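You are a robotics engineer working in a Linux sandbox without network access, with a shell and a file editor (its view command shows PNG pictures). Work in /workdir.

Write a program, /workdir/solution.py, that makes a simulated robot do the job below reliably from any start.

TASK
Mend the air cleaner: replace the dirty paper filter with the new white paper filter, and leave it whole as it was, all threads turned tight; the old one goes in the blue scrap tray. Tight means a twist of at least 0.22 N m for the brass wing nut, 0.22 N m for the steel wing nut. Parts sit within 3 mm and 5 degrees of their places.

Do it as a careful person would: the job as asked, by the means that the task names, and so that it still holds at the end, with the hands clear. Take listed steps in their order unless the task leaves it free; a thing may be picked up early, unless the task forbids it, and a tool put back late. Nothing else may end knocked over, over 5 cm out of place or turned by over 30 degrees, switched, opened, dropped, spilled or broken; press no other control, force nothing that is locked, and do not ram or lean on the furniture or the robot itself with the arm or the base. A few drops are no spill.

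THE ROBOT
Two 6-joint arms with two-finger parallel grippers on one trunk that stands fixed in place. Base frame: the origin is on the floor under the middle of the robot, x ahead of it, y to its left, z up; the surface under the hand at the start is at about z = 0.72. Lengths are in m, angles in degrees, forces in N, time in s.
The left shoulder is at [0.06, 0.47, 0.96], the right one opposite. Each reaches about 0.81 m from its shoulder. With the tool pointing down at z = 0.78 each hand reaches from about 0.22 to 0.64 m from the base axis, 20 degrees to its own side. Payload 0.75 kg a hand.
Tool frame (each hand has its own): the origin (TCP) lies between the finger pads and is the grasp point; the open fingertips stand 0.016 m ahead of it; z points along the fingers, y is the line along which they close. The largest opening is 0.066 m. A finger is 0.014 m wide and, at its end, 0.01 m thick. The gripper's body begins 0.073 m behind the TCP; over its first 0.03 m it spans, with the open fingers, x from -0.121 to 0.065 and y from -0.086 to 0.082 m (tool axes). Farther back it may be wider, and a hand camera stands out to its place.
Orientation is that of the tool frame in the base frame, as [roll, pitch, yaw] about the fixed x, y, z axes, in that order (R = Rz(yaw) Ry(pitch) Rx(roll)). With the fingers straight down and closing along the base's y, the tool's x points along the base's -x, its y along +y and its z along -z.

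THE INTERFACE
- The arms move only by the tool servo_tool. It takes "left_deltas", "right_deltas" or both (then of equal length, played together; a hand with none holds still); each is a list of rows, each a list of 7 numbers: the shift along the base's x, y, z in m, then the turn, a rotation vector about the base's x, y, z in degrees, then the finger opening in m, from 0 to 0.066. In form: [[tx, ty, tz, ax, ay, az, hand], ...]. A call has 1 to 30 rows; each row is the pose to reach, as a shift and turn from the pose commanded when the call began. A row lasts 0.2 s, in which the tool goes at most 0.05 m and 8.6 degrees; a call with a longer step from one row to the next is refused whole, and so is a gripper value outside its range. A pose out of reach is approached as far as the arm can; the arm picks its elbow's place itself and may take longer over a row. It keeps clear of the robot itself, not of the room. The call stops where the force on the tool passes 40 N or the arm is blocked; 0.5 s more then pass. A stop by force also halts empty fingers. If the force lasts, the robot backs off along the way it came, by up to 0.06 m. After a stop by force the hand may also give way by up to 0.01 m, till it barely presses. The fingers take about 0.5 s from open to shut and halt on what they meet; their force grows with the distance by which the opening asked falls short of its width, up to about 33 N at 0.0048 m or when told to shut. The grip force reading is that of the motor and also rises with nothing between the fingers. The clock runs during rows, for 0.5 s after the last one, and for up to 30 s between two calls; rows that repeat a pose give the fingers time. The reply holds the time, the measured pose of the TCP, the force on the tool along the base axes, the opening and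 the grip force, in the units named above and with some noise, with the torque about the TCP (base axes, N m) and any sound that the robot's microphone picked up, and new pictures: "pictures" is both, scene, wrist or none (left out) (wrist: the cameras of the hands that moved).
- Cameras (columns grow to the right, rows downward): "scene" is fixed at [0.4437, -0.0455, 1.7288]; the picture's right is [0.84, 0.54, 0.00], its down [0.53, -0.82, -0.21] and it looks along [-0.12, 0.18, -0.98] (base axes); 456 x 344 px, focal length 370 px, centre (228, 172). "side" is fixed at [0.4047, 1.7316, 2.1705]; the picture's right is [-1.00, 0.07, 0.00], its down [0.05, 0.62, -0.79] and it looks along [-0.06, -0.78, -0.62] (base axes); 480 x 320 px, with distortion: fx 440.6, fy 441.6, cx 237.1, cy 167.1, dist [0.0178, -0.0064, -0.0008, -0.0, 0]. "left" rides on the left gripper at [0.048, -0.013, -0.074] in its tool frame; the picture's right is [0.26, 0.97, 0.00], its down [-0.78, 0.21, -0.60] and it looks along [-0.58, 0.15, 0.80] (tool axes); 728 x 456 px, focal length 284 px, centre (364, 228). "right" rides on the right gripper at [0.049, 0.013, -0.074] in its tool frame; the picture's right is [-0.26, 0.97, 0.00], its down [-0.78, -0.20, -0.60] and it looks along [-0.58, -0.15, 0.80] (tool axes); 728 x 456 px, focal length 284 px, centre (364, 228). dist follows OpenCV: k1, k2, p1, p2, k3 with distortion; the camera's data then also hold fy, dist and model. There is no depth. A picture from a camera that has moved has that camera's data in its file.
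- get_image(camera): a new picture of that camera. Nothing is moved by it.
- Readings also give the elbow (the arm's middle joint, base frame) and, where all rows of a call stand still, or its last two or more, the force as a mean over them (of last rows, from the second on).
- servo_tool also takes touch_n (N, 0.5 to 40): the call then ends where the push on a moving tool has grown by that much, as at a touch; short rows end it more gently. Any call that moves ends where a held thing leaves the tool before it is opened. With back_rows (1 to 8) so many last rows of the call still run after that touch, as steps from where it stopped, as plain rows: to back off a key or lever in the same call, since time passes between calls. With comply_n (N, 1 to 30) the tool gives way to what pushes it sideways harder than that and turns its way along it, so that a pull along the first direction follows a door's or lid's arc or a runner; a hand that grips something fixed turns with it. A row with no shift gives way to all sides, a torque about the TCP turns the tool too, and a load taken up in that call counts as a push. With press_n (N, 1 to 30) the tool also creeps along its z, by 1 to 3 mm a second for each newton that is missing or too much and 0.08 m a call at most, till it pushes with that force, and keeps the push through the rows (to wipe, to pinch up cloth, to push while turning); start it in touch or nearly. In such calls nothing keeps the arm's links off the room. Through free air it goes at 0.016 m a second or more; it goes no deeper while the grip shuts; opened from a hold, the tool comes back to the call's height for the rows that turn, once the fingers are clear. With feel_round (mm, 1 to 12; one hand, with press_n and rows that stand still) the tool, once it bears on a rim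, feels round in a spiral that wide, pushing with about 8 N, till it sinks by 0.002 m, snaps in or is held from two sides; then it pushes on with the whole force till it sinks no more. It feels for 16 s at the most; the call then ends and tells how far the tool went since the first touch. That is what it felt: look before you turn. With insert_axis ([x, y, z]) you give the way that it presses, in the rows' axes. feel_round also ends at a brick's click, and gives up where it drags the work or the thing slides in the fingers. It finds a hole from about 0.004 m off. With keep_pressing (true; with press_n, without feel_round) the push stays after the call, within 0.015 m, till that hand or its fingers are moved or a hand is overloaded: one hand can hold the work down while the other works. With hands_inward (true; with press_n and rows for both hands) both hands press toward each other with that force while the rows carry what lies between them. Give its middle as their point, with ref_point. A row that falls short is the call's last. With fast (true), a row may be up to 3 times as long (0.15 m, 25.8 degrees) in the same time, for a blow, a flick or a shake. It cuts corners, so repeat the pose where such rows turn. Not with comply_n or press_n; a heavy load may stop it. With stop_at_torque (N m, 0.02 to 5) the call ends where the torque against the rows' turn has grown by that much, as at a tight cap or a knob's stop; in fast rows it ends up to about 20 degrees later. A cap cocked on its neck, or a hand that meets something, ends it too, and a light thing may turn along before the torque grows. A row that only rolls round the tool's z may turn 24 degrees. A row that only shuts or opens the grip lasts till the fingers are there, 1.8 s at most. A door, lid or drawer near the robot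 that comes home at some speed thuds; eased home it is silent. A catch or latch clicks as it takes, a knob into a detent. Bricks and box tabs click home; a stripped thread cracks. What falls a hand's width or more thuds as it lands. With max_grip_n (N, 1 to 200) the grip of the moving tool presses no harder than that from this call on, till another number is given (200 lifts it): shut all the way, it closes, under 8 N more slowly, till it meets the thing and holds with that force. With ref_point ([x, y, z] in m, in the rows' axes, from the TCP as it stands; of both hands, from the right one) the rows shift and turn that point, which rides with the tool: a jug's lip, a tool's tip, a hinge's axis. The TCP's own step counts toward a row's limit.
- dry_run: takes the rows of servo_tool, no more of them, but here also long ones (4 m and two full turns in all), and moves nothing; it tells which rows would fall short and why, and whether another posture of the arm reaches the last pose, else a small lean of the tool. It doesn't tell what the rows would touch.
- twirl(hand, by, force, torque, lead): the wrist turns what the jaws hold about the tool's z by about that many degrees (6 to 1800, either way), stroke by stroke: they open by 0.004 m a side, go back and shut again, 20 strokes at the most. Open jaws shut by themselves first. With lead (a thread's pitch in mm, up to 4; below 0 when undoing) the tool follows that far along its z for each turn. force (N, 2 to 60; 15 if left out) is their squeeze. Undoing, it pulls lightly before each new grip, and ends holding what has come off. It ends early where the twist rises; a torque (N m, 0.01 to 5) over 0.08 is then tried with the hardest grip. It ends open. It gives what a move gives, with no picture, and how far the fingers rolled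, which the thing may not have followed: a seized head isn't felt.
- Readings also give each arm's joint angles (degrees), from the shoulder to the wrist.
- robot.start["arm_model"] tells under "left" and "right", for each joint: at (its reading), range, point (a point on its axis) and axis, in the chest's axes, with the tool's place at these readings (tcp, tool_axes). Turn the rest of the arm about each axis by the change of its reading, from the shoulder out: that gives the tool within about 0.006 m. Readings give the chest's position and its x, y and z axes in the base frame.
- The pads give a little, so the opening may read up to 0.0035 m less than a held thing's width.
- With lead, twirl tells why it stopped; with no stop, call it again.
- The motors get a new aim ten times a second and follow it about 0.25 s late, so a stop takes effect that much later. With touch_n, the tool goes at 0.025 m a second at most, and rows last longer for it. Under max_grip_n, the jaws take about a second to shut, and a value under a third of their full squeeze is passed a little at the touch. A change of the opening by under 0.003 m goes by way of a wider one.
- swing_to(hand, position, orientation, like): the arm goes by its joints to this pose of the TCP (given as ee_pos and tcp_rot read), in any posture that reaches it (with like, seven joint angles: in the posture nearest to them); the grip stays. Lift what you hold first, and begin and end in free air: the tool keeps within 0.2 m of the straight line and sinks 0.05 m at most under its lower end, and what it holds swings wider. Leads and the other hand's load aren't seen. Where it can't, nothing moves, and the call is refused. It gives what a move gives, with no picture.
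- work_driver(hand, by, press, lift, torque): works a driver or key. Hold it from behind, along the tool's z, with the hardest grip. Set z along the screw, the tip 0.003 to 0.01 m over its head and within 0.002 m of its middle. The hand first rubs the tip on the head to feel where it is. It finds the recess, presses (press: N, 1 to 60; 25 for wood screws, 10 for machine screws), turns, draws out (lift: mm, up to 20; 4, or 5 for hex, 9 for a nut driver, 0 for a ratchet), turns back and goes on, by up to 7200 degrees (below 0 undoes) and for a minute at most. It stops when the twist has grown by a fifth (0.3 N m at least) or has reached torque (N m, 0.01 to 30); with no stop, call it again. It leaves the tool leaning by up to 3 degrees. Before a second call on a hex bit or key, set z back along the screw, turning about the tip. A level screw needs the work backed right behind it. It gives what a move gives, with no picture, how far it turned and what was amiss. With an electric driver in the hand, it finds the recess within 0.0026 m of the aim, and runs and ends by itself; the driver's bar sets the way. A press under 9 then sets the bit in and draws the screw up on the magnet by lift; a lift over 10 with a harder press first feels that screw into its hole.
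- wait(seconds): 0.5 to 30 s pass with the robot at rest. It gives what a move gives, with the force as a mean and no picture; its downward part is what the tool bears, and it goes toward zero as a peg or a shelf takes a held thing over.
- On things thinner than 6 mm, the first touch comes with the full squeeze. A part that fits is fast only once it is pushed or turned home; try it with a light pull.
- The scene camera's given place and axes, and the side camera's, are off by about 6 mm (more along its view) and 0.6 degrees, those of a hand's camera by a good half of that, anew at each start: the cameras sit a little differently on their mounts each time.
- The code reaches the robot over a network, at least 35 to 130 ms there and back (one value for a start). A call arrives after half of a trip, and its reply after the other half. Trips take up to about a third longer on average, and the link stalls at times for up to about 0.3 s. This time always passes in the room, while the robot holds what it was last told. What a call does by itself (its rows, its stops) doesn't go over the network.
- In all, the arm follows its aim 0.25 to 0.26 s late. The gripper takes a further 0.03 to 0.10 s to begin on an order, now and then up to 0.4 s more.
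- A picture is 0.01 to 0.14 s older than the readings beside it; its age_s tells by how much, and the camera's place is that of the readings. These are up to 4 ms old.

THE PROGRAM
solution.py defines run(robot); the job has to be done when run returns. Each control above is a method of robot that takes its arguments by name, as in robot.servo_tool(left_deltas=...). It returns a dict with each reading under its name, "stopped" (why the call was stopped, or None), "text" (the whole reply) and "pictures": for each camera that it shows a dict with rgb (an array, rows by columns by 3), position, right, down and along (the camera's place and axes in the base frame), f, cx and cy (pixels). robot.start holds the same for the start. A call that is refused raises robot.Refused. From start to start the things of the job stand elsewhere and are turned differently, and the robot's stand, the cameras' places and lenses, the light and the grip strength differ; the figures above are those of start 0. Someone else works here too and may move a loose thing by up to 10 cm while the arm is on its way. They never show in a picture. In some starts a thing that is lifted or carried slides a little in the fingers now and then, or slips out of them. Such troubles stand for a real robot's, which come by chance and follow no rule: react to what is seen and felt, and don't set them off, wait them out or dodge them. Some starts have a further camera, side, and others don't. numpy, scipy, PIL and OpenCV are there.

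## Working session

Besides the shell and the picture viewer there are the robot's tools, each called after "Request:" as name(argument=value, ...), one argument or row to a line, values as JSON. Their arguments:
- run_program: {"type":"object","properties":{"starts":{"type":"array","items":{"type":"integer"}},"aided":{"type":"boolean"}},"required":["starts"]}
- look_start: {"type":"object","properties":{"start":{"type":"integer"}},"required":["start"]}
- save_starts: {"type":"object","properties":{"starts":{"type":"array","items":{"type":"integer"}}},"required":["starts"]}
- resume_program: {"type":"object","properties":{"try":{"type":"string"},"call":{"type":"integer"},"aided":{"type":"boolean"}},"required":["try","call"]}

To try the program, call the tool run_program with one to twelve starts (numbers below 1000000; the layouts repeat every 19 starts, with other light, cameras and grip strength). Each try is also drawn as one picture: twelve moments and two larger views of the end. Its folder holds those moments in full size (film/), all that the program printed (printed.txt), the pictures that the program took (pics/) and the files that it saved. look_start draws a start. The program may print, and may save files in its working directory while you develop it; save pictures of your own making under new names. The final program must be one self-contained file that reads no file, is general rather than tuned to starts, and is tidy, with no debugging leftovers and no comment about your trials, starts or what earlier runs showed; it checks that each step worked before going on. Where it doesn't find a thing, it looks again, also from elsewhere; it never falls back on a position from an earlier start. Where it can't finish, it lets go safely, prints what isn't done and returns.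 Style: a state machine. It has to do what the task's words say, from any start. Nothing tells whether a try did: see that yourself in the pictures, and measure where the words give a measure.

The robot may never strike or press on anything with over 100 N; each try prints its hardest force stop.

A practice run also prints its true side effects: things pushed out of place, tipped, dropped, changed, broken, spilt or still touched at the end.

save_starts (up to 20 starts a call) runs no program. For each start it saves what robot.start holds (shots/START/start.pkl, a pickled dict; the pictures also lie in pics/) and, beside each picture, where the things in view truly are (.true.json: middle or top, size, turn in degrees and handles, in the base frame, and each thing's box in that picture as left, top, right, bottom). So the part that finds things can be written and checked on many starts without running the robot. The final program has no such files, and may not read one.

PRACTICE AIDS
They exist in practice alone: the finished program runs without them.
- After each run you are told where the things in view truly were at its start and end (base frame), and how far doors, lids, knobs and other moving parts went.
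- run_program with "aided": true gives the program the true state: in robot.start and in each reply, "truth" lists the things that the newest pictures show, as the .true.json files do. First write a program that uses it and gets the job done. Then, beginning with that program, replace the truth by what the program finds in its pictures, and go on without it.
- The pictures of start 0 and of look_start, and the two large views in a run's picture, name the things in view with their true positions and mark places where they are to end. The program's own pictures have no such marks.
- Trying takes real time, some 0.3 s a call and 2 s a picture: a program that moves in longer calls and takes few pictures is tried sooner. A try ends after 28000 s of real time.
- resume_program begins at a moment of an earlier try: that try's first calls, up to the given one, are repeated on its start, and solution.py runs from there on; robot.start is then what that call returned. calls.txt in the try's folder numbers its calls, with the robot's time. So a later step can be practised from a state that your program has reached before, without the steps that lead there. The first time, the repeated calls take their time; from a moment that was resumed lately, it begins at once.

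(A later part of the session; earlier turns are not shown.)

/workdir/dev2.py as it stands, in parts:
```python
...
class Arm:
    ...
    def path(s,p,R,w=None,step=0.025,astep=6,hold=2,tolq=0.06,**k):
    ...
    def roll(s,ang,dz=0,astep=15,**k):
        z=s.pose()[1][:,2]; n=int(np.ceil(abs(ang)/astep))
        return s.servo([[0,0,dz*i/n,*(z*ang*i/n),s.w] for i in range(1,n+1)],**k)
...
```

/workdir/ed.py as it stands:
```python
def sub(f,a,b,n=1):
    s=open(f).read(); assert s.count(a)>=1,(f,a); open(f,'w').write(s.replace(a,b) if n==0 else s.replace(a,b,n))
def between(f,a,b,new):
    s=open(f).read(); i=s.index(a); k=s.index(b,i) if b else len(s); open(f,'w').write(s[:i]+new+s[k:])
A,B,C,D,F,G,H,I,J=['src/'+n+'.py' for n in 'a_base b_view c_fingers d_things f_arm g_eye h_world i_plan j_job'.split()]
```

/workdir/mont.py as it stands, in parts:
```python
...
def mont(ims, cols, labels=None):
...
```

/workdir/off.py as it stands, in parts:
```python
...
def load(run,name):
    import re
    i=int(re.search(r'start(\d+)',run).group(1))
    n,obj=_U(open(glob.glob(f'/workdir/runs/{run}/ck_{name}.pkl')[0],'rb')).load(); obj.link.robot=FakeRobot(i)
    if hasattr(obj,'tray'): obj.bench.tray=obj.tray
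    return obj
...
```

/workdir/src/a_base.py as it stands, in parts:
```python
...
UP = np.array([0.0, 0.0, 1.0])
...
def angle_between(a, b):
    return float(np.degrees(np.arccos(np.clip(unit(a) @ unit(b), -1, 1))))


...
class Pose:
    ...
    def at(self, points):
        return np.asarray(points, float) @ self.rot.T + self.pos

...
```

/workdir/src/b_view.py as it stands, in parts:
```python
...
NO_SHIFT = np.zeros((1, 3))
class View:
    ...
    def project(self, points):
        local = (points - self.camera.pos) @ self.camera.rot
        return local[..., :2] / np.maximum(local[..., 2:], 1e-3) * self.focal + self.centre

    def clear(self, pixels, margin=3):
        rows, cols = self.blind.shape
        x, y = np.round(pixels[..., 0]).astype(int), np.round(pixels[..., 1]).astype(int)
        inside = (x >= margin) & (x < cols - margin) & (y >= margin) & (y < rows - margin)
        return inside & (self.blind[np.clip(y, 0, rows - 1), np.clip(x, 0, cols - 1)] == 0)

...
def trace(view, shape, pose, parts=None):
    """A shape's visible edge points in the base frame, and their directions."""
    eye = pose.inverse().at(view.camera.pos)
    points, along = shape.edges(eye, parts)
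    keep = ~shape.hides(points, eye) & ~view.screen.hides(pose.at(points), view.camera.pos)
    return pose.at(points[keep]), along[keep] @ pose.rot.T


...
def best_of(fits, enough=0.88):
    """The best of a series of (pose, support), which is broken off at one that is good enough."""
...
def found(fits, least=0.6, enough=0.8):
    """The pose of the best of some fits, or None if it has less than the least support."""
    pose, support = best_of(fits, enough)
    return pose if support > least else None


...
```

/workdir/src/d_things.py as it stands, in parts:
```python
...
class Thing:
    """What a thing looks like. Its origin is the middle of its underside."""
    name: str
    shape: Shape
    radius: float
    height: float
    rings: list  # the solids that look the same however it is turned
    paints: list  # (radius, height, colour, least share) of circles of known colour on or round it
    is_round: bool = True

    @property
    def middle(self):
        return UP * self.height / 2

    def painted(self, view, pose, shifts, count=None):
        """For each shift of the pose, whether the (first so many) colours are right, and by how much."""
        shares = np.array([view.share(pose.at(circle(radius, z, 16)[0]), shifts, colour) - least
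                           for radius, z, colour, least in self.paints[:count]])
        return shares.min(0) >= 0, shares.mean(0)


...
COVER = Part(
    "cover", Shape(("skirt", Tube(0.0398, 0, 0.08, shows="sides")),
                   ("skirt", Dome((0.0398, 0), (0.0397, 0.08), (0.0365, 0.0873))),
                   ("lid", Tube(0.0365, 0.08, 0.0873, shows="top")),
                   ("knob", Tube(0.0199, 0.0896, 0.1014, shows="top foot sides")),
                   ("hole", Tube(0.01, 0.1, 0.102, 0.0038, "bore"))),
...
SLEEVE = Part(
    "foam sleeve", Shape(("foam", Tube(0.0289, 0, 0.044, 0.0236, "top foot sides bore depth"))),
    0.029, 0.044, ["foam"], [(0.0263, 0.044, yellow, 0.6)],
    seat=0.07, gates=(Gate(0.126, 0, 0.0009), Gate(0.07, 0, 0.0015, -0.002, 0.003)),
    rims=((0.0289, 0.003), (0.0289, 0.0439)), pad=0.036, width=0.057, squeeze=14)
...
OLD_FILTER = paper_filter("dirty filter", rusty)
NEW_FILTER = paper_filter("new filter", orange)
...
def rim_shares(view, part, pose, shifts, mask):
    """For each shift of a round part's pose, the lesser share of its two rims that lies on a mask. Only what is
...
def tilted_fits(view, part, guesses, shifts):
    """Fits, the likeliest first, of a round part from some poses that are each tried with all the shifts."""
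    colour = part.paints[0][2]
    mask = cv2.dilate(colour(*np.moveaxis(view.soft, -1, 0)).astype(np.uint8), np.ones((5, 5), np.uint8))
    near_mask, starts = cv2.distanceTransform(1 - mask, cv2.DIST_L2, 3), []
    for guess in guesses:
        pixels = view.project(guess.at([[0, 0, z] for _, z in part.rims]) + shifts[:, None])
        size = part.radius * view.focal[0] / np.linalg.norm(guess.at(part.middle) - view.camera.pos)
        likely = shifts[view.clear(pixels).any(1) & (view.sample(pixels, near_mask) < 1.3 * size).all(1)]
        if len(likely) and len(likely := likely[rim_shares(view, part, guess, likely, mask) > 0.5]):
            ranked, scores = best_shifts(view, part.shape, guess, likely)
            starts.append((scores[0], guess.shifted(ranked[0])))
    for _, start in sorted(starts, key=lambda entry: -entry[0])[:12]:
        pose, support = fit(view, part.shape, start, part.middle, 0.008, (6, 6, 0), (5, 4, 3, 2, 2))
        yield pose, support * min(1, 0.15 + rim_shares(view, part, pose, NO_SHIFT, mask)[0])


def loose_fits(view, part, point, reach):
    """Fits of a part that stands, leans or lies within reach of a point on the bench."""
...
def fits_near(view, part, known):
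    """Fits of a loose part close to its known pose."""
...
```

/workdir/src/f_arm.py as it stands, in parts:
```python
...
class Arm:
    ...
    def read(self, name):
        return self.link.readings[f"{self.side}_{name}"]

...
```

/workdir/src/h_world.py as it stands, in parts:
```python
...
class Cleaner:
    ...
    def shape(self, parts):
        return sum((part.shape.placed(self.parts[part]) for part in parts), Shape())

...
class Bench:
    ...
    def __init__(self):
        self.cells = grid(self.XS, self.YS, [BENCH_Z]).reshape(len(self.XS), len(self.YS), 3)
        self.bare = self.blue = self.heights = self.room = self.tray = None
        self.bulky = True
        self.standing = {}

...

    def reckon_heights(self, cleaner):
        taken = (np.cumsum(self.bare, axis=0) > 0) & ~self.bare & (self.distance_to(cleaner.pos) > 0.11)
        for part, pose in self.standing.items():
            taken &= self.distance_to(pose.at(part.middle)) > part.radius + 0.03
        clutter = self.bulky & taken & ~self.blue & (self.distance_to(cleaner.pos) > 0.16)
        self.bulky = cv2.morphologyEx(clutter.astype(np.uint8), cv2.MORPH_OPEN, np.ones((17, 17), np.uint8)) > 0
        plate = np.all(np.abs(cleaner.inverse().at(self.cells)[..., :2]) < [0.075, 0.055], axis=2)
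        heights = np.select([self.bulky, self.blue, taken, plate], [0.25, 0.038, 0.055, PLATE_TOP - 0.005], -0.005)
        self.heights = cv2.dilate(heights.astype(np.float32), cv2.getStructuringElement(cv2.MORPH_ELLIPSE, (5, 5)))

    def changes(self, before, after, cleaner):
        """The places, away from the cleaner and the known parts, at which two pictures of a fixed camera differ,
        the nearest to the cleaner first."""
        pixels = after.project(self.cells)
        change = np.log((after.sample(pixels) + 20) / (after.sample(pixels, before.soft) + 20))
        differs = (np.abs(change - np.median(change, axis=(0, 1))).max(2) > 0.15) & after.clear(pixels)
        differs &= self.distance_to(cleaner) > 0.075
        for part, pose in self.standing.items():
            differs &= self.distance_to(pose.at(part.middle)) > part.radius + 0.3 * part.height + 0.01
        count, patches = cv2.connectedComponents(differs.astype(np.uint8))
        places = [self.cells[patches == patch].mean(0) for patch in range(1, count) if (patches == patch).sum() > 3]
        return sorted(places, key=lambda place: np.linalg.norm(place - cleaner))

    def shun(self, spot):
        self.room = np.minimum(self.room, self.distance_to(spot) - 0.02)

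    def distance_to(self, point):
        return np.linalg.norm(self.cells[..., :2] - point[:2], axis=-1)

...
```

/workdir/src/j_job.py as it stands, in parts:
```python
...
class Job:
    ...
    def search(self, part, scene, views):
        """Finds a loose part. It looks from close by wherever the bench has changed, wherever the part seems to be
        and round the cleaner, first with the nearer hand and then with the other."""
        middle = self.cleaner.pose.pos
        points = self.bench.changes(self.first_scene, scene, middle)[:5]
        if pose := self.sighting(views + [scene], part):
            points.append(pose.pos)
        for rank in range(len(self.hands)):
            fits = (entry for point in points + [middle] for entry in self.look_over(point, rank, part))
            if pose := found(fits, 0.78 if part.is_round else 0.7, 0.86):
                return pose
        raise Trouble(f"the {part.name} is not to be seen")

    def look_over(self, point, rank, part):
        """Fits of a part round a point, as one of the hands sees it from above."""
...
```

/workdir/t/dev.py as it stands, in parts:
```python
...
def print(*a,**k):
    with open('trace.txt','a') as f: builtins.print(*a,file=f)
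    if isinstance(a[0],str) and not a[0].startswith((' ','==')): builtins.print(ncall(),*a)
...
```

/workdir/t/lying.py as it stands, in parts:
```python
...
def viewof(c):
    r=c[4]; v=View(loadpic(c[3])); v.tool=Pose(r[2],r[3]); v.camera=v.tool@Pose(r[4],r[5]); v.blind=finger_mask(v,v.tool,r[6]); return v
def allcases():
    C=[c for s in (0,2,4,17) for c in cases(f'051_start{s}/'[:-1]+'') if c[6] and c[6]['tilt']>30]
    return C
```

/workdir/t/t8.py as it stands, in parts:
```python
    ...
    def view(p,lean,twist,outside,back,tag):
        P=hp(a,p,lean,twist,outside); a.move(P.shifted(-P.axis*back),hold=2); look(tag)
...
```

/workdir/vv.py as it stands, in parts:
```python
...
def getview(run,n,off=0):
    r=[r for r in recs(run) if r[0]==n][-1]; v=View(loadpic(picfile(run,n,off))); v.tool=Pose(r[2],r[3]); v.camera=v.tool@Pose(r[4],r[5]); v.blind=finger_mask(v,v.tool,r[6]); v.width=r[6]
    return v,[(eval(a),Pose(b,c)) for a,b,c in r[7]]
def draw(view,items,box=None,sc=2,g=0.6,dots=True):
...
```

```bash
cd /workdir && python3 - <<'EOF'
from ed import *
sub(J,'''        and round the cleaner, first with the nearer hand and then with the other."""''','''        and round the cleaner, first with the nearer hand and then with the other, and at last all over the bench."""''')
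sub(J,'''        for rank in range(len(self.hands)):
            fits = (entry for point in points + [middle] for entry in self.look_over(point, rank, part))
            if pose := found(fits, 0.78 if part.is_round else 0.7, 0.86):''','''        for rank, places in ((0, points + [middle]), (1, points + [middle]), (0, self.bench.sweep(middle))):
            fits = (entry for point in places for entry in self.look_over(point, rank, part))
            if pose := found(fits, 0.78 if part is COVER else 0.71, 0.86 if part is COVER else 0.8):''')
sub(H,"        self.bare = self.blue = self.heights = self.room = self.tray = None\n","        self.bare = np.zeros(self.cells.shape[:2], bool)\n        self.blue = self.heights = self.room = self.tray = None\n")
sub(H,'''    def reckon_heights(self, cleaner):
        taken = (np.cumsum(self.bare, axis=0) > 0) & ~self.bare''','''    @property
    def top(self):
        """The cells from the bench's front edge on."""
        return np.cumsum(self.bare, axis=0) > 0

    def reckon_heights(self, cleaner):
        taken = self.top & ~self.bare''')
sub(H,"        differs &= self.distance_to(cleaner) > 0.075\n","        differs &= self.top & np.roll(self.top, 3, axis=0) & (self.distance_to(cleaner) > 0.075)\n")
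sub(H,'''    def shun(self, spot):''','''    def sweep(self, cleaner):
        """Places all over the bare bench, the nearest to the cleaner first."""
        places = self.cells[6::26, ::26][self.bare[6::26, ::26]]
        return sorted(places, key=lambda place: np.linalg.norm(place - cleaner))[:24]

    def shun(self, spot):''')
EOF
cat > t/fp.py <<'EOF'
exec(open('/workdir/t/lying.py').read())
half=int(sys.argv[1]); words={COVER:'cover',SLEEVE:'foam',OLD_FILTER:'dirty',NEW_FILTER:'white'}
out=[]
for d in sorted(glob.glob('/workdir/runs/03[5689]_*')+glob.glob('/workdir/runs/04[079]_*')):
    run=os.path.basename(d); T=open(d+'/trace.txt').read(); seen=set()
    for m in re.finditer(r' (\d+) loose (\w+) at \[([^\]]*)\] (.*)',T):
        p=np.array(list(map(float,m[3].split())))/1000; key=(m[2],tuple(np.round(p[:2]*20)))
        if key not in seen: seen.add(key); out.append((run,int(m[1]),p))
out=out[:12]+out[12::3]
for run,n,p in out[half::2]:
    try: v,_=getview(run,n)
    except Exception as e: continue
    d=f'/workdir/runs/{run}'; L=pickle.load(open(d+'/log.pkl','rb')); off=min(int(f.split('ck_')[1].split('_')[0]) for f in glob.glob(d+'/ck_*')); tr=L[n-off-1][2].get('truth',[]); s=''
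    for part,w in words.items():
        P,sup=best_of(loose_fits(v,part,p,0.09),0.86); t=[t for t in tr if w in t['name']]; t=t[0] if t else None
        near=t and np.abs((np.array(t['centre'])-p)[:2]).max()<0.1 and t['centre'][2]<0.79
        good=P and t and np.linalg.norm(P.at(part.middle)-t['centre'])<0.025
        if near or sup>0.62: s+=f" | {w} {'IS t%d'%t['tilt'] if near else 'absent'} {sup:.2f} {'good' if good else 'WRONG'} t{angle_between(P.axis,UP) if P else 0:.0f}"
    print(run,n,s,flush=True)
EOF
time (python3 t/fp.py 0 > tmp/l1.txt & python3 t/fp.py 1 > tmp/l2.txt; wait); sort tmp/l1.txt tmp/l2.txt
```

```text
035_start42 124  | cover absent 0.68 WRONG t101
035_start42 128 
035_start42 161  | foam absent 0.92 WRONG t56 | dirty absent 0.97 WRONG t55 | white absent 0.96 WRONG t54
036_start42 123  | cover absent 0.67 WRONG t61
036_start42 125  | cover IS t90 0.93 good t90 | dirty absent 0.70 WRONG t79 | white IS t0 0.42 good t1
038_start42 14  | white IS t0 0.94 good t1
038_start53 14  | white IS t0 0.96 good t1
039_start57 14  | dirty absent 0.94 WRONG t1 | white IS t0 0.94 good t1
039_start57 737  | cover absent 0.67 WRONG t62 | dirty absent 0.65 WRONG t30 | white absent 0.75 WRONG t30
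039_start57 741  | dirty IS t0 0.98 good t0
039_start58 14  | dirty absent 0.78 WRONG t8 | white IS t0 0.98 good t1
039_start58 339  | cover absent 0.72 WRONG t96
039_start58 341  | dirty IS t0 0.97 good t0
039_start63 14  | dirty absent 0.76 WRONG t9 | white IS t0 0.98 good t1
039_start63 566  | cover absent 0.69 WRONG t1 | dirty absent 0.67 WRONG t0
039_start63 576  | cover IS t0 0.90 good t0
039_start66 14  | dirty absent 0.96 WRONG t1 | white IS t0 0.96 good t1
039_start71 14  | white IS t0 0.93 good t0
040_start79 14  | dirty absent 0.79 WRONG t8 | white IS t0 0.99 good t1
040_start87 14  | white IS t0 0.99 good t1
040_start89 14  | dirty absent 0.77 WRONG t8 | white IS t0 0.98 good t1
040_start90 14  | white IS t0 0.94 good t1
040_start94 356  | cover absent 0.79 WRONG t88
047_start147 14  | dirty absent 0.73 WRONG t8 | white IS t0 0.93 good t1
047_start153 14  | dirty absent 0.78 WRONG t13 | white IS t0 0.96 good t1
047_start165 14  | dirty absent 0.70 WRONG t8 | white IS t0 0.96 good t1
047_start53 374  | cover absent 0.66 WRONG t98
047_start58 14  | dirty absent 0.68 WRONG t9 | white IS t0 0.97 good t1
047_start71 366  | cover absent 0.70 WRONG t88 | foam IS t0 0.92 good t0
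047_start71 378  | cover absent 0.73 WRONG t81 | dirty absent 0.68 WRONG t93
047_start71 695  | cover IS t0 0.94 good t1
047_start71 935  | cover absent 0.64 WRONG t65
049_start169 651 
049_start170 483  | dirty IS t0 0.98 good t0
049_start175 14  | dirty absent 0.63 WRONG t7 | white IS t0 0.98 good t1
049_start175 566  | dirty IS t0 0.99 good t0
049_start183 14  | dirty absent 0.73 WRONG t9 | white IS t0 0.96 good t1
049_start185 14  | dirty absent 0.98 WRONG t1 | white IS t0 0.98 good t1
049_start71 643  | cover absent 0.74 WRONG t101
049_start71 651 
real	7m2.297s
user	11m8.552s
sys	0m1.241s
```

```bash
cd /workdir && python3 - <<'EOF'
from ed import *
sub(D,"        yield pose, support * min(1, 0.15 + rim_shares(view, part, pose, NO_SHIFT, mask)[0])\n",
'''        if np.sum(view.clear(view.project(trace(view, part.shape, pose)[0]))) > 50:
            yield pose, support * min(1, 0.15 + rim_shares(view, part, pose, NO_SHIFT, mask)[0])
''')
EOF
cat > t/fp2.py <<'EOF'
exec(open('/workdir/t/lying.py').read())
def pt(run,n): return np.array(list(map(float,re.search(rf' {n} loose \w+ at \[([^\]]*)\]',open(f'runs/{run}/trace.txt').read())[1].split())))/1000
ims=[]
for run,n,part in (('035_start42',161,NEW_FILTER),('035_start42',161,SLEEVE),('039_start57',737,NEW_FILTER),('040_start94',356,COVER),('036_start42',125,COVER),('036_start42',125,NEW_FILTER)):
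    v,_=getview(run,n); P,s=best_of(loose_fits(v,part,pt(run,n),0.09),0.86)
    print(run,n,part.name,round(s,2),P and (P.pos.round(3),np.sum(v.clear(v.project(trace(v,part.shape,P)[0]))),len(trace(v,part.shape,P)[0])))
    ims.append(draw(v,[(part,P)] if P else [],None,0.75,g=0.8))
cv2.imwrite('tmp/a.png',mont(ims,3))
for c in allcases():
    if c[1]=='051_start0' and c[2] in (224,226,228,230,57,59):
        v=viewof(c); P,s=best_of(loose_fits(v,NEW_FILTER,c[5],0.09) if c[0]=='loose' else fits_near(v,NEW_FILTER,c[5]),0.8); print(c[2],round(s,2),P and np.sum(v.clear(v.project(trace(v,NEW_FILTER.shape,P)[0]))))
EOF
python3 t/fp2.py
```

```text
035_start42 161 new filter 0.96 (array([0.751, 0.568, 0.741]), 85, 186)
035_start42 161 foam sleeve 0.46 (array([0.784, 0.514, 0.744]), 111, 188)
039_start57 737 new filter 0.75 (array([0.431, 0.043, 0.744]), 145, 145)
040_start94 356 cover 0.79 (array([ 0.367, -0.081,  0.755]), 126, 126)
036_start42 125 cover 0.93 (array([0.417, 0.19 , 0.759]), 160, 160)
036_start42 125 new filter 0.42 (array([0.356, 0.266, 0.711]), 74, 119)
57 0.87 186
59 0.74 185
224 0.65 154
226 0.71 79
228 0.65 104
230 0.81 72
```

View /workdir/tmp/a.png

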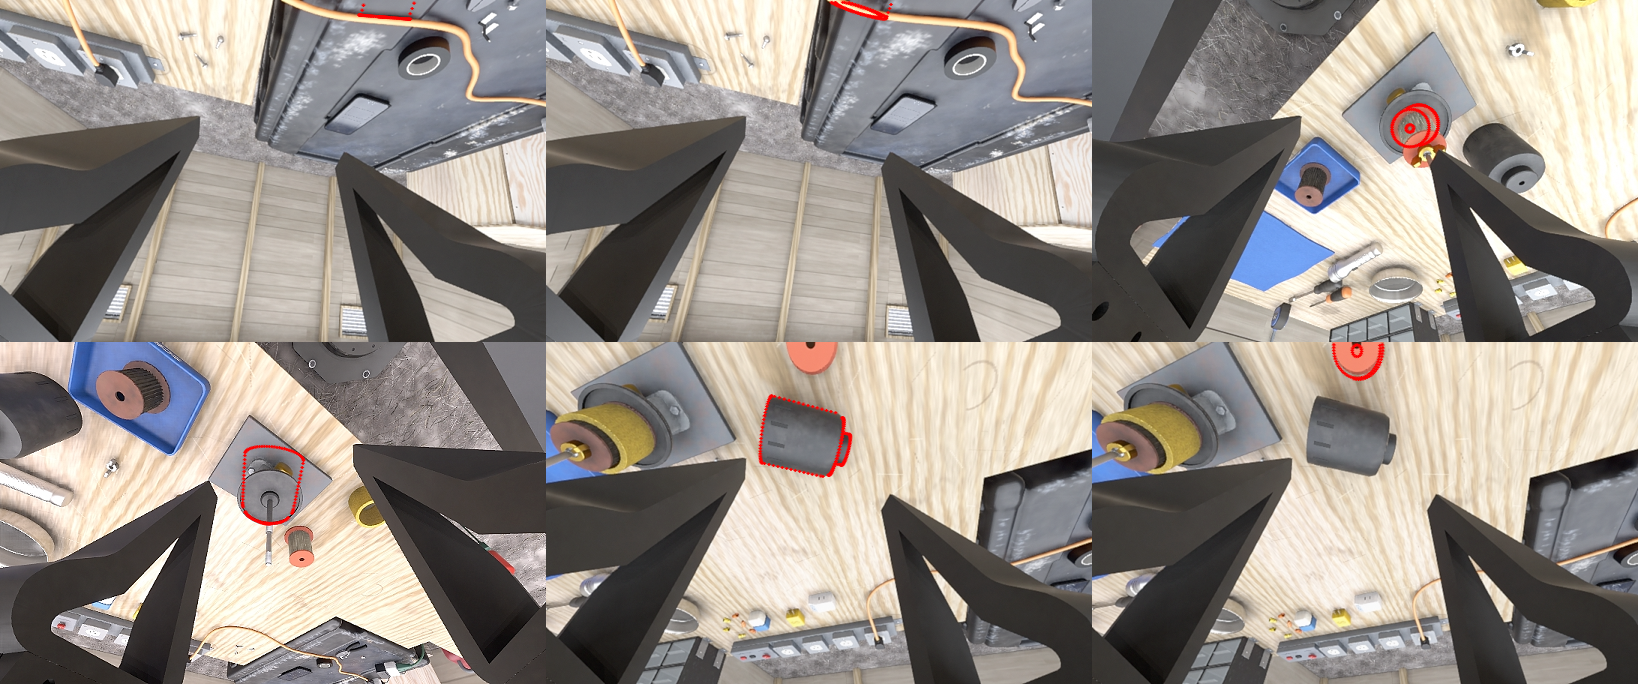

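```bash
cd /workdir && ls && wc -l src/*.py && diff -r src old/src_v1 | head -400
```

```text
__pycache__
cal_c.py
cal_d.py
cal_f.py
cal_n.py
cal_n2.py
cal_n3.py
cal_s.py
chk1.py
chk2.py
dev2.py
devh.py
devlib.py
ed.py
fin.py
holdt.py
id1.py
id2.py
id3.py
kin.py
lagh.py
lagstat.py
lagv.py
lagw.py
last.sh
lg.py
mk.sh
mont.py
off.py
old
ov.py
pics
res.sh
runs
shots
show.py
solution.py
src
start0
t
tc.sh
tmp
topv.py
tq.sh
tr.sh
trayt.py
vdev.py
vv.py
x.py
   100 src/a_base.py
   320 src/b_view.py
    52 src/c_fingers.py
   269 src/d_things.py
   259 src/f_arm.py
   125 src/g_eye.py
   233 src/h_world.py
   144 src/i_plan.py
   567 src/j_job.py
  2069 total
diff -r src/d_things.py old/src_v1/d_things.py
33,34c33
<     lit = ((r > 1.5 * g) | (r > 250) & (g < 220)) & (r > 1.55 * b) & (r > 120)
<     return lit | (r > 1.9 * g) & (r > 2 * b) & (r > 45)
---
>     return ((r > 1.5 * g) | (r > 250) & (g < 220)) & (r > 1.55 * b) & (r > 120)
82d80
<     rims: tuple = ()  # (radius, height) of a circle at each end that has its colour
90,93d87
<     def depth_of(self, pose):
<         """How far the part would reach into the bench in a pose."""
<         return BENCH_Z - pose.at(np.vstack([self.shape.edges(UP)[0], circle(self.radius, 0)[0]]))[:, 2].min()
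< 
113c107
<                 rims=((0.029, 0.002), (0.0227, 0.0599)), pad=0.054, width=0.0445, squeeze=16)
---
>                 pad=0.054, width=0.0445, squeeze=16)
135,136c129
<     seat=0.066, gates=(Gate(0.096, 0.085, 0.0018), Gate(0.07, 0, 0.0013, -0.006, -0.001)),
<     rims=((0.0398, 0.005), (0.0199, 0.1)), pad=0.1, width=0.0394)
---
>     seat=0.066, gates=(Gate(0.096, 0.085, 0.0018), Gate(0.07, 0, 0.0013, -0.006, -0.001)), pad=0.1, width=0.0394)
140,141c133
<     seat=0.07, gates=(Gate(0.126, 0, 0.0009), Gate(0.07, 0, 0.0015, -0.002, 0.003)),
<     rims=((0.0289, 0.003), (0.0289, 0.0439)), pad=0.036, width=0.057, squeeze=14)
---
>     seat=0.07, gates=(Gate(0.126, 0, 0.0009), Gate(0.07, 0, 0.0015, -0.002, 0.003)), pad=0.036, width=0.057, squeeze=14)
203,215d194
< def rim_shares(view, part, pose, shifts, mask):
<     """For each shift of a round part's pose, the lesser share of its two rims that lies on a mask. Only what is
<     in view counts."""
<     shares = []
<     for radius, z in part.rims:
<         rim = circle(radius, z, 24)[0]
<         showing = ~part.shape.hides(rim, pose.inverse().at(view.camera.pos))
<         pixels = view.project(pose.at(rim) + shifts[:, None])
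<         seen = view.clear(pixels) & showing & ~view.screen.hides(pose.at(rim), view.camera.pos)
<         shares.append(((view.sample(pixels, mask) * seen).sum(1) + 1) / (seen.sum(1) + 1))
<     return np.min(shares, axis=0)
< 
< 
218,220c197,200
<     colour = part.paints[0][2]
<     mask = cv2.dilate(colour(*np.moveaxis(view.soft, -1, 0)).astype(np.uint8), np.ones((5, 5), np.uint8))
<     near_mask, starts = cv2.distanceTransform(1 - mask, cv2.DIST_L2, 3), []
---
>     radius, z, colour, _ = part.paints[0]
>     body = part.shape.pieces[0][1]
>     skin = np.vstack([circle(radius, z, 12)[0], circle(body.radius, (body.low + body.high) / 2, 24)[0]])
>     starts = []
222,226c202,205
<         pixels = view.project(guess.at([[0, 0, z] for _, z in part.rims]) + shifts[:, None])
<         size = part.radius * view.focal[0] / np.linalg.norm(guess.at(part.middle) - view.camera.pos)
<         likely = shifts[view.clear(pixels).any(1) & (view.sample(pixels, near_mask) < 1.3 * size).all(1)]
<         if len(likely) and len(likely := likely[rim_shares(view, part, guess, likely, mask) > 0.5]):
<             ranked, scores = best_shifts(view, part.shape, guess, likely)
---
>         showing = guess.at(skin[~part.shape.hides(skin, guess.inverse().at(view.camera.pos))])
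>         coloured = shifts[view.shows(showing + shifts[:, None], colour).mean(1) > 0.55]
>         if len(coloured):
>             ranked, scores = best_shifts(view, part.shape, guess, coloured)
228,231c207,208
<     for _, start in sorted(starts, key=lambda entry: -entry[0])[:12]:
<         pose, support = fit(view, part.shape, start, part.middle, 0.008, (6, 6, 0), (5, 4, 3, 2, 2))
<         if np.sum(view.clear(view.project(trace(view, part.shape, pose)[0]))) > 50:
<             yield pose, support * min(1, 0.15 + rim_shares(view, part, pose, NO_SHIFT, mask)[0])
---
>     for _, start in sorted(starts, key=lambda entry: -entry[0])[:8]:
>         yield fit(view, part.shape, start, part.middle, 0.008, (6, 6, 0), (5, 4, 3, 2, 2))
239c216,217
<         guesses = [guess.shifted(UP * part.depth_of(guess))
---
>         rims = np.vstack([part.shape.edges(UP)[0], circle(part.radius, 0)[0]])
>         guesses = [guess.shifted(UP * (BENCH_Z - guess.at(rims)[:, 2].min()))
248,249c226
<     middle = known.at(part.middle)
<     near = sight_shifts(view, middle, 0.17 * np.linalg.norm(middle - view.camera.pos), 0.012)
---
>     near = sight_shifts(view, known.at(part.middle), 0.02, 0.012)
diff -r src/h_world.py old/src_v1/h_world.py
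139,140c139
<         self.bare = np.zeros(self.cells.shape[:2], bool)
<         self.blue = self.heights = self.room = self.tray = None
---
>         self.bare = self.blue = self.heights = self.room = self.tray = None
164,168d162
<     @property
<     def top(self):
<         """The cells from the bench's front edge on."""
<         return np.cumsum(self.bare, axis=0) > 0
< 
170c164
<         taken = self.top & ~self.bare & (self.distance_to(cleaner.pos) > 0.11)
---
>         taken = (np.cumsum(self.bare, axis=0) > 0) & ~self.bare & (self.distance_to(cleaner.pos) > 0.11)
185c179
<         differs &= self.top & np.roll(self.top, 3, axis=0) & (self.distance_to(cleaner) > 0.075)
---
>         differs &= self.distance_to(cleaner) > 0.075
191,195d184
< 
<     def sweep(self, cleaner):
<         """Places all over the bare bench, the nearest to the cleaner first."""
<         places = self.cells[6::26, ::26][self.bare[6::26, ::26]]
<         return sorted(places, key=lambda place: np.linalg.norm(place - cleaner))[:24]
diff -r src/i_plan.py old/src_v1/i_plan.py
84c84
<         axis, spot = pose.axis if pose.tilted else UP, pose.pos + UP * max(0.003, part.depth_of(pose))
---
>         axis, spot = pose.axis if pose.tilted else UP, np.array([*pose.pos[:2], max(pose.pos[2] + 0.003, BENCH_Z)])
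diff -r src/j_job.py old/src_v1/j_job.py
113c113
<         and round the cleaner, first with the nearer hand and then with the other, and at last all over the bench."""
---
>         and round the cleaner, first with the nearer hand and then with the other."""
118,120c118,120
<         for rank, places in ((0, points + [middle]), (1, points + [middle]), (0, self.bench.sweep(middle))):
<             fits = (entry for point in places for entry in self.look_over(point, rank, part))
<             if pose := found(fits, 0.78 if part is COVER else 0.71, 0.86 if part is COVER else 0.8):
---
>         for rank in range(len(self.hands)):
>             fits = (entry for point in points + [middle] for entry in self.look_over(point, rank, part))
>             if pose := found(fits, 0.78 if part.is_round else 0.7, 0.86):
```

```bash
cd /workdir && cat src/a_base.py src/b_view.py
```

```text
"""Replaces the paper filter of an air cleaner.

The cleaner is taken apart down its stud (steel wing nut, cover, foam sleeve, brass wing nut, dirty filter), the
dirty filter goes into the tray, and the rest is fitted again round the new filter, with both nuts turned tight.

Things are found by fitting models of their outlines to the pictures. The hands' cameras are calibrated on the fingers
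and levelled on the cleaner, and each move near a part is aimed from a fresh picture. `Job` is the state machine.
Lengths are in m, angles in degrees, forces in N.
"""

import copy
from collections import Counter
from contextlib import suppress
from dataclasses import dataclass, field
from enum import Enum, auto
from functools import cache
from itertools import product

import cv2
import numpy as np
from scipy.spatial.transform import Rotation

UP = np.array([0.0, 0.0, 1.0])


# ---------------------------------------------------------------- geometry

def turn(vector):
    """Rotation matrix of a rotation vector in radians."""
    return cv2.Rodrigues(np.asarray(vector, float))[0]


def turn_vector(matrix):
    return Rotation.from_matrix(matrix).as_rotvec()


def about_z(degrees):
    return turn(UP * np.radians(degrees))


def about_y(degrees):
    return turn([0, np.radians(degrees), 0])


def unit(v):
    return v / np.maximum(np.linalg.norm(v, axis=-1, keepdims=True), 1e-12)


def wrap(angle, period=360.0):
    return (angle + period / 2) % period - period / 2


def bearing(v):
    return float(np.degrees(np.arctan2(v[1], v[0])))


def angle_between(a, b):
    return float(np.degrees(np.arccos(np.clip(unit(a) @ unit(b), -1, 1))))


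def tilt_onto(a, b):
    """The smallest rotation that takes direction a to direction b."""
    return turn(unit(np.cross(a, b)) * np.radians(angle_between(a, b)))


def in_batches(function, rows, size):
    return np.concatenate([function(batch) for batch in np.array_split(rows, len(rows) // size + 1)])


class Pose:
    def __init__(self, pos=(0, 0, 0), rot=None):
        self.pos = np.array(pos, float)
        self.rot = np.eye(3) if rot is None else np.array(rot, float)

    def __matmul__(self, other):
        return Pose(self.at(other.pos), self.rot @ other.rot)

    def at(self, points):
        return np.asarray(points, float) @ self.rot.T + self.pos

    def inverse(self):
        return Pose(-self.pos @ self.rot, self.rot.T)

    def shifted(self, step):
        return Pose(self.pos + step, self.rot)

    def turned(self, rot, pivot):
        return Pose(pivot + rot @ (self.pos - pivot), rot @ self.rot)

    @property
    def axis(self):
        return self.rot[:, 2]

    @property
    def tilted(self):
        return angle_between(self.axis, UP) > 7

    @property
    def yaw(self):
        return bearing(self.rot[:, 0])


# ---------------------------------------------------------------- pictures

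SKIN = 0.0002
NO_SHIFT = np.zeros((1, 3))


class View:
    """A picture with its camera's pose. `blind` marks the pixels covered by the robot's own fingers,
    and `screen` is whatever else is known to stand in the way."""

    def __init__(self, picture):
        self.rgb = np.ascontiguousarray(picture["rgb"][:, :, :3]).astype(np.uint8)
        axes = np.array([picture["right"], picture["down"], picture["along"]], float).T
        self.camera = Pose(picture["position"], Rotation.from_matrix(axes).as_matrix())
        self.focal = np.array([picture["f"], picture.get("fy", picture["f"])], float)
        self.centre = np.array([picture["cx"], picture["cy"]], float) - 0.5
        self.soft = cv2.GaussianBlur(self.rgb.astype(np.float32), (0, 0), 0.7)
        self.blind = np.zeros(self.rgb.shape[:2], np.uint8)
        self.screen = Shape()
        self._slopes = {}

    def behind(self, shape, pose):
        view = copy.copy(self)
        view.screen = self.screen + shape.placed(pose)
        return view

    def project(self, points):
        local = (points - self.camera.pos) @ self.camera.rot
        return local[..., :2] / np.maximum(local[..., 2:], 1e-3) * self.focal + self.centre

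    def clear(self, pixels, margin=3):
        rows, cols = self.blind.shape
        x, y = np.round(pixels[..., 0]).astype(int), np.round(pixels[..., 1]).astype(int)
        inside = (x >= margin) & (x < cols - margin) & (y >= margin) & (y < rows - margin)
        return inside & (self.blind[np.clip(y, 0, rows - 1), np.clip(x, 0, cols - 1)] == 0)

    def sample(self, pixels, image=None):
        """Values at a two-dimensional array of pixels."""
        return cv2.remap(self.soft if image is None else image, pixels.astype(np.float32), None, cv2.INTER_LINEAR,
                         borderMode=cv2.BORDER_REPLICATE)

    def shows(self, points, colour):
        """Which of a two-dimensional array of points lie on pixels of a colour."""
        return colour(*np.moveaxis(self.sample(self.project(points)), -1, 0))

    def share(self, points, shifts, colour):
        """For each shift of some points, the share of those in view that have a colour."""
        def of_batch(batch):
            moved = points + batch[:, None]
            hidden = self.screen.hides(moved.reshape(-1, 3), self.camera.pos).reshape(len(batch), -1)
            seen = self.clear(self.project(moved), 0) & ~hidden
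            return (self.shows(moved, colour) & seen).sum(1) / np.maximum(seen.sum(1), 3)
        return in_batches(of_batch, shifts, 4000)

    def edge_field(self, blur):
        """Edge directions as doubled-angle vectors, of length near 1 at any clear edge."""
        if blur not in self._slopes:
            tone = cv2.GaussianBlur(np.log(self.soft + 30), (0, 0), 0.6)
            gx, gy = (cv2.Sobel(tone, cv2.CV_32F, *d, scale=1 / 8) for d in ((1, 0), (0, 1)))
            field = np.dstack([(gx * gx - gy * gy).mean(2), 2 * (gx * gy).mean(2)])
            size = np.linalg.norm(field, axis=2, keepdims=True)
            field = field / (size + 0.06 ** 2) * (self.blind == 0)[:, :, None]
            self._slopes[blur] = cv2.GaussianBlur(field.astype(np.float32), (0, 0), blur)
        return self._slopes[blur]


class Tube:
    """An upright cylinder, with a bore if one is given. `shows` names the edges that stand out."""

    def __init__(self, radius, low, high, bore=0.0, shows="top foot sides bore"):
        self.radius, self.low, self.high, self.bore, self.shows = radius, low, high, bore, shows.split()

    def edges(self, eye):
        """Points on the edges as seen from the eye, and the edges' directions."""
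        rings = {"top": (self.radius, self.high), "foot": (self.radius, self.low),
                 "bore": (self.bore, self.high), "depth": (self.bore, self.low)}
        edges = [circle(*rings[name]) for name in self.shows if name in rings and rings[name][0] > 0]
        distance = np.hypot(*eye[:2])
        if "sides" in self.shows and distance > 1.1 * self.radius:
            for side in (-1, 1):
                angle = np.arctan2(eye[1], eye[0]) + side * np.arccos(self.radius / distance)
                foot = self.radius * np.array([np.cos(angle), np.sin(angle), 0])
                edges.append(line(foot + UP * self.low, foot + UP * self.high))
        return edges

    def hides(self, points, eye):
        ray = eye - points
        rise = np.where(np.abs(ray[:, 2]) < 1e-9, 1e-9, ray[:, 2])
        ends = np.sort(np.clip((np.array([[self.low + SKIN], [self.high - SKIN]]) - points[:, 2]) / rise, 0, 1), axis=0)
        nearest = -(points[:, :2] * ray[:, :2]).sum(1) / np.maximum((ray[:, :2] ** 2).sum(1), 1e-12)
        shares = np.vstack([ends, np.clip(nearest, *ends)])
        gaps = np.linalg.norm(points[:, :2] + shares[:, :, None] * ray[:, :2], axis=2)
        margin = np.where(shares * np.linalg.norm(ray, axis=1) > 0.012, 0.0008, -SKIN)
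        in_bore = np.all(gaps[:2] < self.bore - margin[:2], axis=0) & (self.bore > 0)
        return (ends[1] > ends[0]) & (gaps[2] < self.radius + margin[2]) & ~in_bore


class Dome:
    """A rounded shoulder, given as rings of (radius, height). Only its outline stands out."""

    def __init__(self, *rings):
        self.radii, self.heights = np.array(rings).T

    def edges(self, eye):
        out, along = circle(1.0, 0)
        beyond, over = (out @ eye)[:, None] - self.radii[:-1], eye[2] - self.heights
        bands = beyond * np.diff(self.heights) > over[:-1] * np.diff(self.radii)
        facing = np.pad(bands, ((0, 0), (1, 1)), constant_values=(over[0] < 0, over[-1] > 0))
        at, ring = np.nonzero(np.diff(facing))
        return [(out[at] * self.radii[ring, None] + UP * self.heights[ring, None], along[at])]

    def hides(self, points, eye):
        return np.any([Tube(radius - 2 * SKIN, self.heights[0], height).hides(points, eye)
                       for radius, height in zip(self.radii[1:], self.heights[1:])], axis=0)


class Slab:
    """A convex polygon, its corners in counter-clockwise order, drawn out between two heights."""

    def __init__(self, corners, low, high):
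        corners = np.asarray(corners, float)
        self.bottom, self.top = (np.column_stack([corners, np.full(len(corners), z)]) for z in (low, high))
        self.normals = np.vstack([unit(np.cross(np.roll(self.top, -1, 0) - self.top, UP)), UP, -UP])
        self.offsets = np.r_[(self.normals[:-2] * self.top).sum(1), high, -low]

    def edges(self, eye):
        """Points on the slab's outline as seen from the eye, and the outline's directions."""
        *sides, top, bottom = self.normals @ eye > self.offsets
        edges = []
        for i, side in enumerate(sides):
            for face, corners in ((top, self.top), (bottom, self.bottom)):
                if face != side:
                    edges.append(line(corners[i], corners[(i + 1) % len(sides)]))
            if side != sides[i - 1]:
                edges.append(line(self.bottom[i], self.top[i]))
        return edges

    def hides(self, points, eye):
        outside = points @ self.normals.T - self.offsets + SKIN
        leaving = (eye - points) @ self.normals.T
        shares = -outside / np.where(np.abs(leaving) < 1e-12, 1e-12, leaving)
        return np.where(leaving < 0, shares, 0).max(1).clip(0) < np.where(leaving >= 0, shares, 1).min(1)


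def line(a, b, count=None):
    count = count or int(np.clip(np.linalg.norm(b - a) / 0.0017, 2, 14))
    return a + (b - a) * ((np.arange(count) + 0.5) / count)[:, None], np.tile(unit(b - a), (count, 1))


def circle(radius, z, count=None):
    count = count or (16 if radius < 0.0055 else 32 if radius < 0.015 else 64)
    angles = np.linspace(0, 2 * np.pi, count, endpoint=False)
    out = np.column_stack([np.cos(angles), np.sin(angles), 0 * angles])
    return out * radius + UP * z, np.cross(UP, out)


class Shape:
    """Named solids, each with its pose, that may hide each other."""

    def __init__(self, *pieces):
        self.pieces = [(name, solid, pose[0] if pose else Pose()) for name, solid, *pose in pieces]

    def __add__(self, other):
        return Shape(*self.pieces, *other.pieces)

    def placed(self, pose):
        return Shape(*[(name, solid, pose @ own) for name, solid, own in self.pieces])

    @property
    def names(self):
        return [name for name, _, _ in self.pieces]

    def edges(self, eye, names=None):
        edges = [(pose.at(points), along @ pose.rot.T)
                 for name, solid, pose in self.pieces if names is None or name in names
                 for points, along in solid.edges(pose.inverse().at(eye))]
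        return [np.concatenate(column) for column in zip(*edges)]

    def hides(self, points, eye):
        hidden = np.zeros(len(points), bool)
        for _, solid, pose in self.pieces:
            hidden |= solid.hides(pose.inverse().at(points), pose.inverse().at(eye))
        return hidden


def trace(view, shape, pose, parts=None):
    """A shape's visible edge points in the base frame, and their directions."""
    eye = pose.inverse().at(view.camera.pos)
    points, along = shape.edges(eye, parts)
    keep = ~shape.hides(points, eye) & ~view.screen.hides(pose.at(points), view.camera.pos)
    return pose.at(points[keep]), along[keep] @ pose.rot.T


def picture_normals(view, points, along):
    pixels = view.project(points)
    tangent = unit(view.project(points + along * 1e-4) - pixels)
    return pixels, tangent[..., ::-1] * [1, -1]


def nearest_edges(view, pixels, normals, reach):
    """For each pixel, the distance along its normal to the best edge, and that edge's clearness."""
    t = np.arange(-reach - 1, reach + 1.01, 0.5)
    line = pixels[:, None] + t[None, :, None] * normals[:, None]
    side = (normals[:, ::-1] * [1, -1])[:, None]
    profile = sum(view.sample(line + side * s) for s in (-1.2, 0, 1.2)) / 3
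    slope = np.linalg.norm(profile[:, 2:] - profile[:, :-2], axis=2)
    before, here, after = slope[:, :-2], slope[:, 1:-1], slope[:, 2:]
    strength = here / (profile[:, 2:-2].mean(2) + 30)
    score = ((here >= before) & (here > after) & view.clear(line[:, 2:-2], 1)) * strength / (strength + 0.1)
    k = np.argmax(score * np.exp(-0.5 * (t[2:-2] / (0.8 * reach)) ** 2), axis=1)
    pick = np.arange(len(k)), k
    bend = np.minimum(before[pick] - 2 * here[pick] + after[pick], -1e-6)
    offset = t[2:-2][k] + 0.5 * np.clip(0.5 * (before[pick] - after[pick]) / bend, -1, 1)
    return offset, np.clip(score[pick] * 3 - 0.25, 0, 1)


def fit(view, shape, pose, pivot, shift_sd, turn_sd, reaches=(5, 3, 2, 2), parts=None, prior=None):
    """Moves a shape onto the picture's edges. The spreads (m, degrees; one value or one for each of
    the shape's own axes) say how far it may stray from the prior pose. Returns the pose and its
    support: the share of its points that lie on an edge."""
    prior = prior or pose
    spread = np.r_[np.broadcast_to(shift_sd, 3), np.radians(np.broadcast_to(turn_sd, 3))] + 1e-7
    support = 0.0
    for reach in reaches:
        points, along = trace(view, shape, pose, parts)
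        pixels, normals = picture_normals(view, points, along)
        seen = view.clear(pixels)
        if seen.sum() < 6:
            return pose, 0.0
        points, pixels, normals = points[seen], pixels[seen], normals[seen]
        offset, clearness = nearest_edges(view, pixels, normals, reach)
        arm = points - pose.at(pivot)
        motions = list(prior.rot.T) + [np.cross(axis, arm) for axis in prior.rot.T]
        slopes = np.column_stack([((view.project(points + m * 1e-5) - pixels) * normals).sum(1) * 1e5
                                  for m in motions])
        strayed = np.r_[(pose.at(pivot) - prior.at(pivot)) @ prior.rot,
                        turn_vector(pose.rot @ prior.rot.T) @ prior.rot]
        step = np.zeros(6)
        for width in np.geomspace(reach, max(0.6, reach / 4), 5):
            weight = clearness / (1 + ((offset - slopes @ step) / width) ** 2) ** 2
            step = np.linalg.solve((slopes.T * weight) @ slopes + np.diag(spread ** -2.0),
                                   (slopes.T * weight) @ offset - strayed / spread ** 2)
        pose = pose.turned(turn(prior.rot @ step[3:]), pose.at(pivot)).shifted(prior.rot @ step[:3])
        support = float(np.mean((np.abs(offset - slopes @ step) < 1.0) & (clearness > 0.2)))
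    return pose, support


def best_of(fits, enough=0.88):
    """The best of a series of (pose, support), which is broken off at one that is good enough."""
    best = None, 0.0
    for pose, support in fits:
        if support > best[1]:
            best = pose, support
        if support > enough:
            break
    return best


def found(fits, least=0.6, enough=0.8):
    """The pose of the best of some fits, or None if it has less than the least support."""
    pose, support = best_of(fits, enough)
    return pose if support > least else None


def agreement(view, points, along, blur):
    """How well sets of edge points (sets, points, 3) lie along the picture's edges, one score a set."""
    pixels, normals = picture_normals(view, points, along)
    doubled = np.stack([normals[..., 0] ** 2 - normals[..., 1] ** 2, 2 * normals[..., 0] * normals[..., 1]], -1)
    return ((view.sample(pixels, view.edge_field(blur)) * doubled).sum(-1) * view.clear(pixels, 0)).mean(1)


def grid(*axes):
    return np.stack(np.meshgrid(*axes, indexing="ij"), -1).reshape(-1, len(axes))


def span(half, step):
    count = int(np.ceil(half / step))
    return np.arange(-count, count + 1) * step


def best_shifts(view, shape, pose, shifts, parts=None, blur=1.5):
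    """The shape at each of the shifts, best first, with its score."""
    points, along = trace(view, shape, pose, parts)
    if len(points) == 0:
        return shifts, np.zeros(len(shifts))
    scores = in_batches(lambda batch: agreement(view, points + batch[:, None], along, blur), shifts, 300)
    order = np.argsort(-scores)
    return shifts[order], scores[order]


def likely_poses(view, shape, pose, shifts, apart, parts=None, count=3):
    """The few shifts of a pose in which a shape lies best on the picture's edges, some way apart."""
    ranked = best_shifts(view, shape, pose, shifts, parts)[0]
    for _ in range(count):
        if len(ranked):
            yield pose.shifted(ranked[0])
            ranked = ranked[np.linalg.norm(ranked - ranked[0], axis=1) > apart]


def sight_shifts(view, point, across, depth, depth_step=0.004):
    """A grid of shifts across and along the line of sight to a point, about two pixels apart."""
    sight = point - view.camera.pos
    step = 2.0 * np.linalg.norm(sight) / view.focal[0]
    axes = tilt_onto(view.camera.axis, sight) @ view.camera.rot
    return grid(span(across, step), span(across, step), span(depth, depth_step)) @ axes.T


def best_turn(view, shape, pose, pivot, degrees, parts, blur=1.5):
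    """The pose, turned about the pivot by up to so many degrees, in which the parts fit best."""
    points, along = trace(view, shape, pose, parts)
    if len(points) == 0:
        return pose
    centre = pose.at(pivot)
    vectors = np.radians(grid(span(degrees, 0.7), span(degrees, 0.7), span(degrees, 1.5))) @ pose.rot.T
    turns = Rotation.from_rotvec(vectors).as_matrix().transpose(0, 2, 1)
    arms = points - centre
    scores = in_batches(lambda batch: agreement(view, arms @ batch + centre, along @ batch, blur), turns, 300)
    return pose.turned(turns[np.argmax(scores)].T, centre)
```

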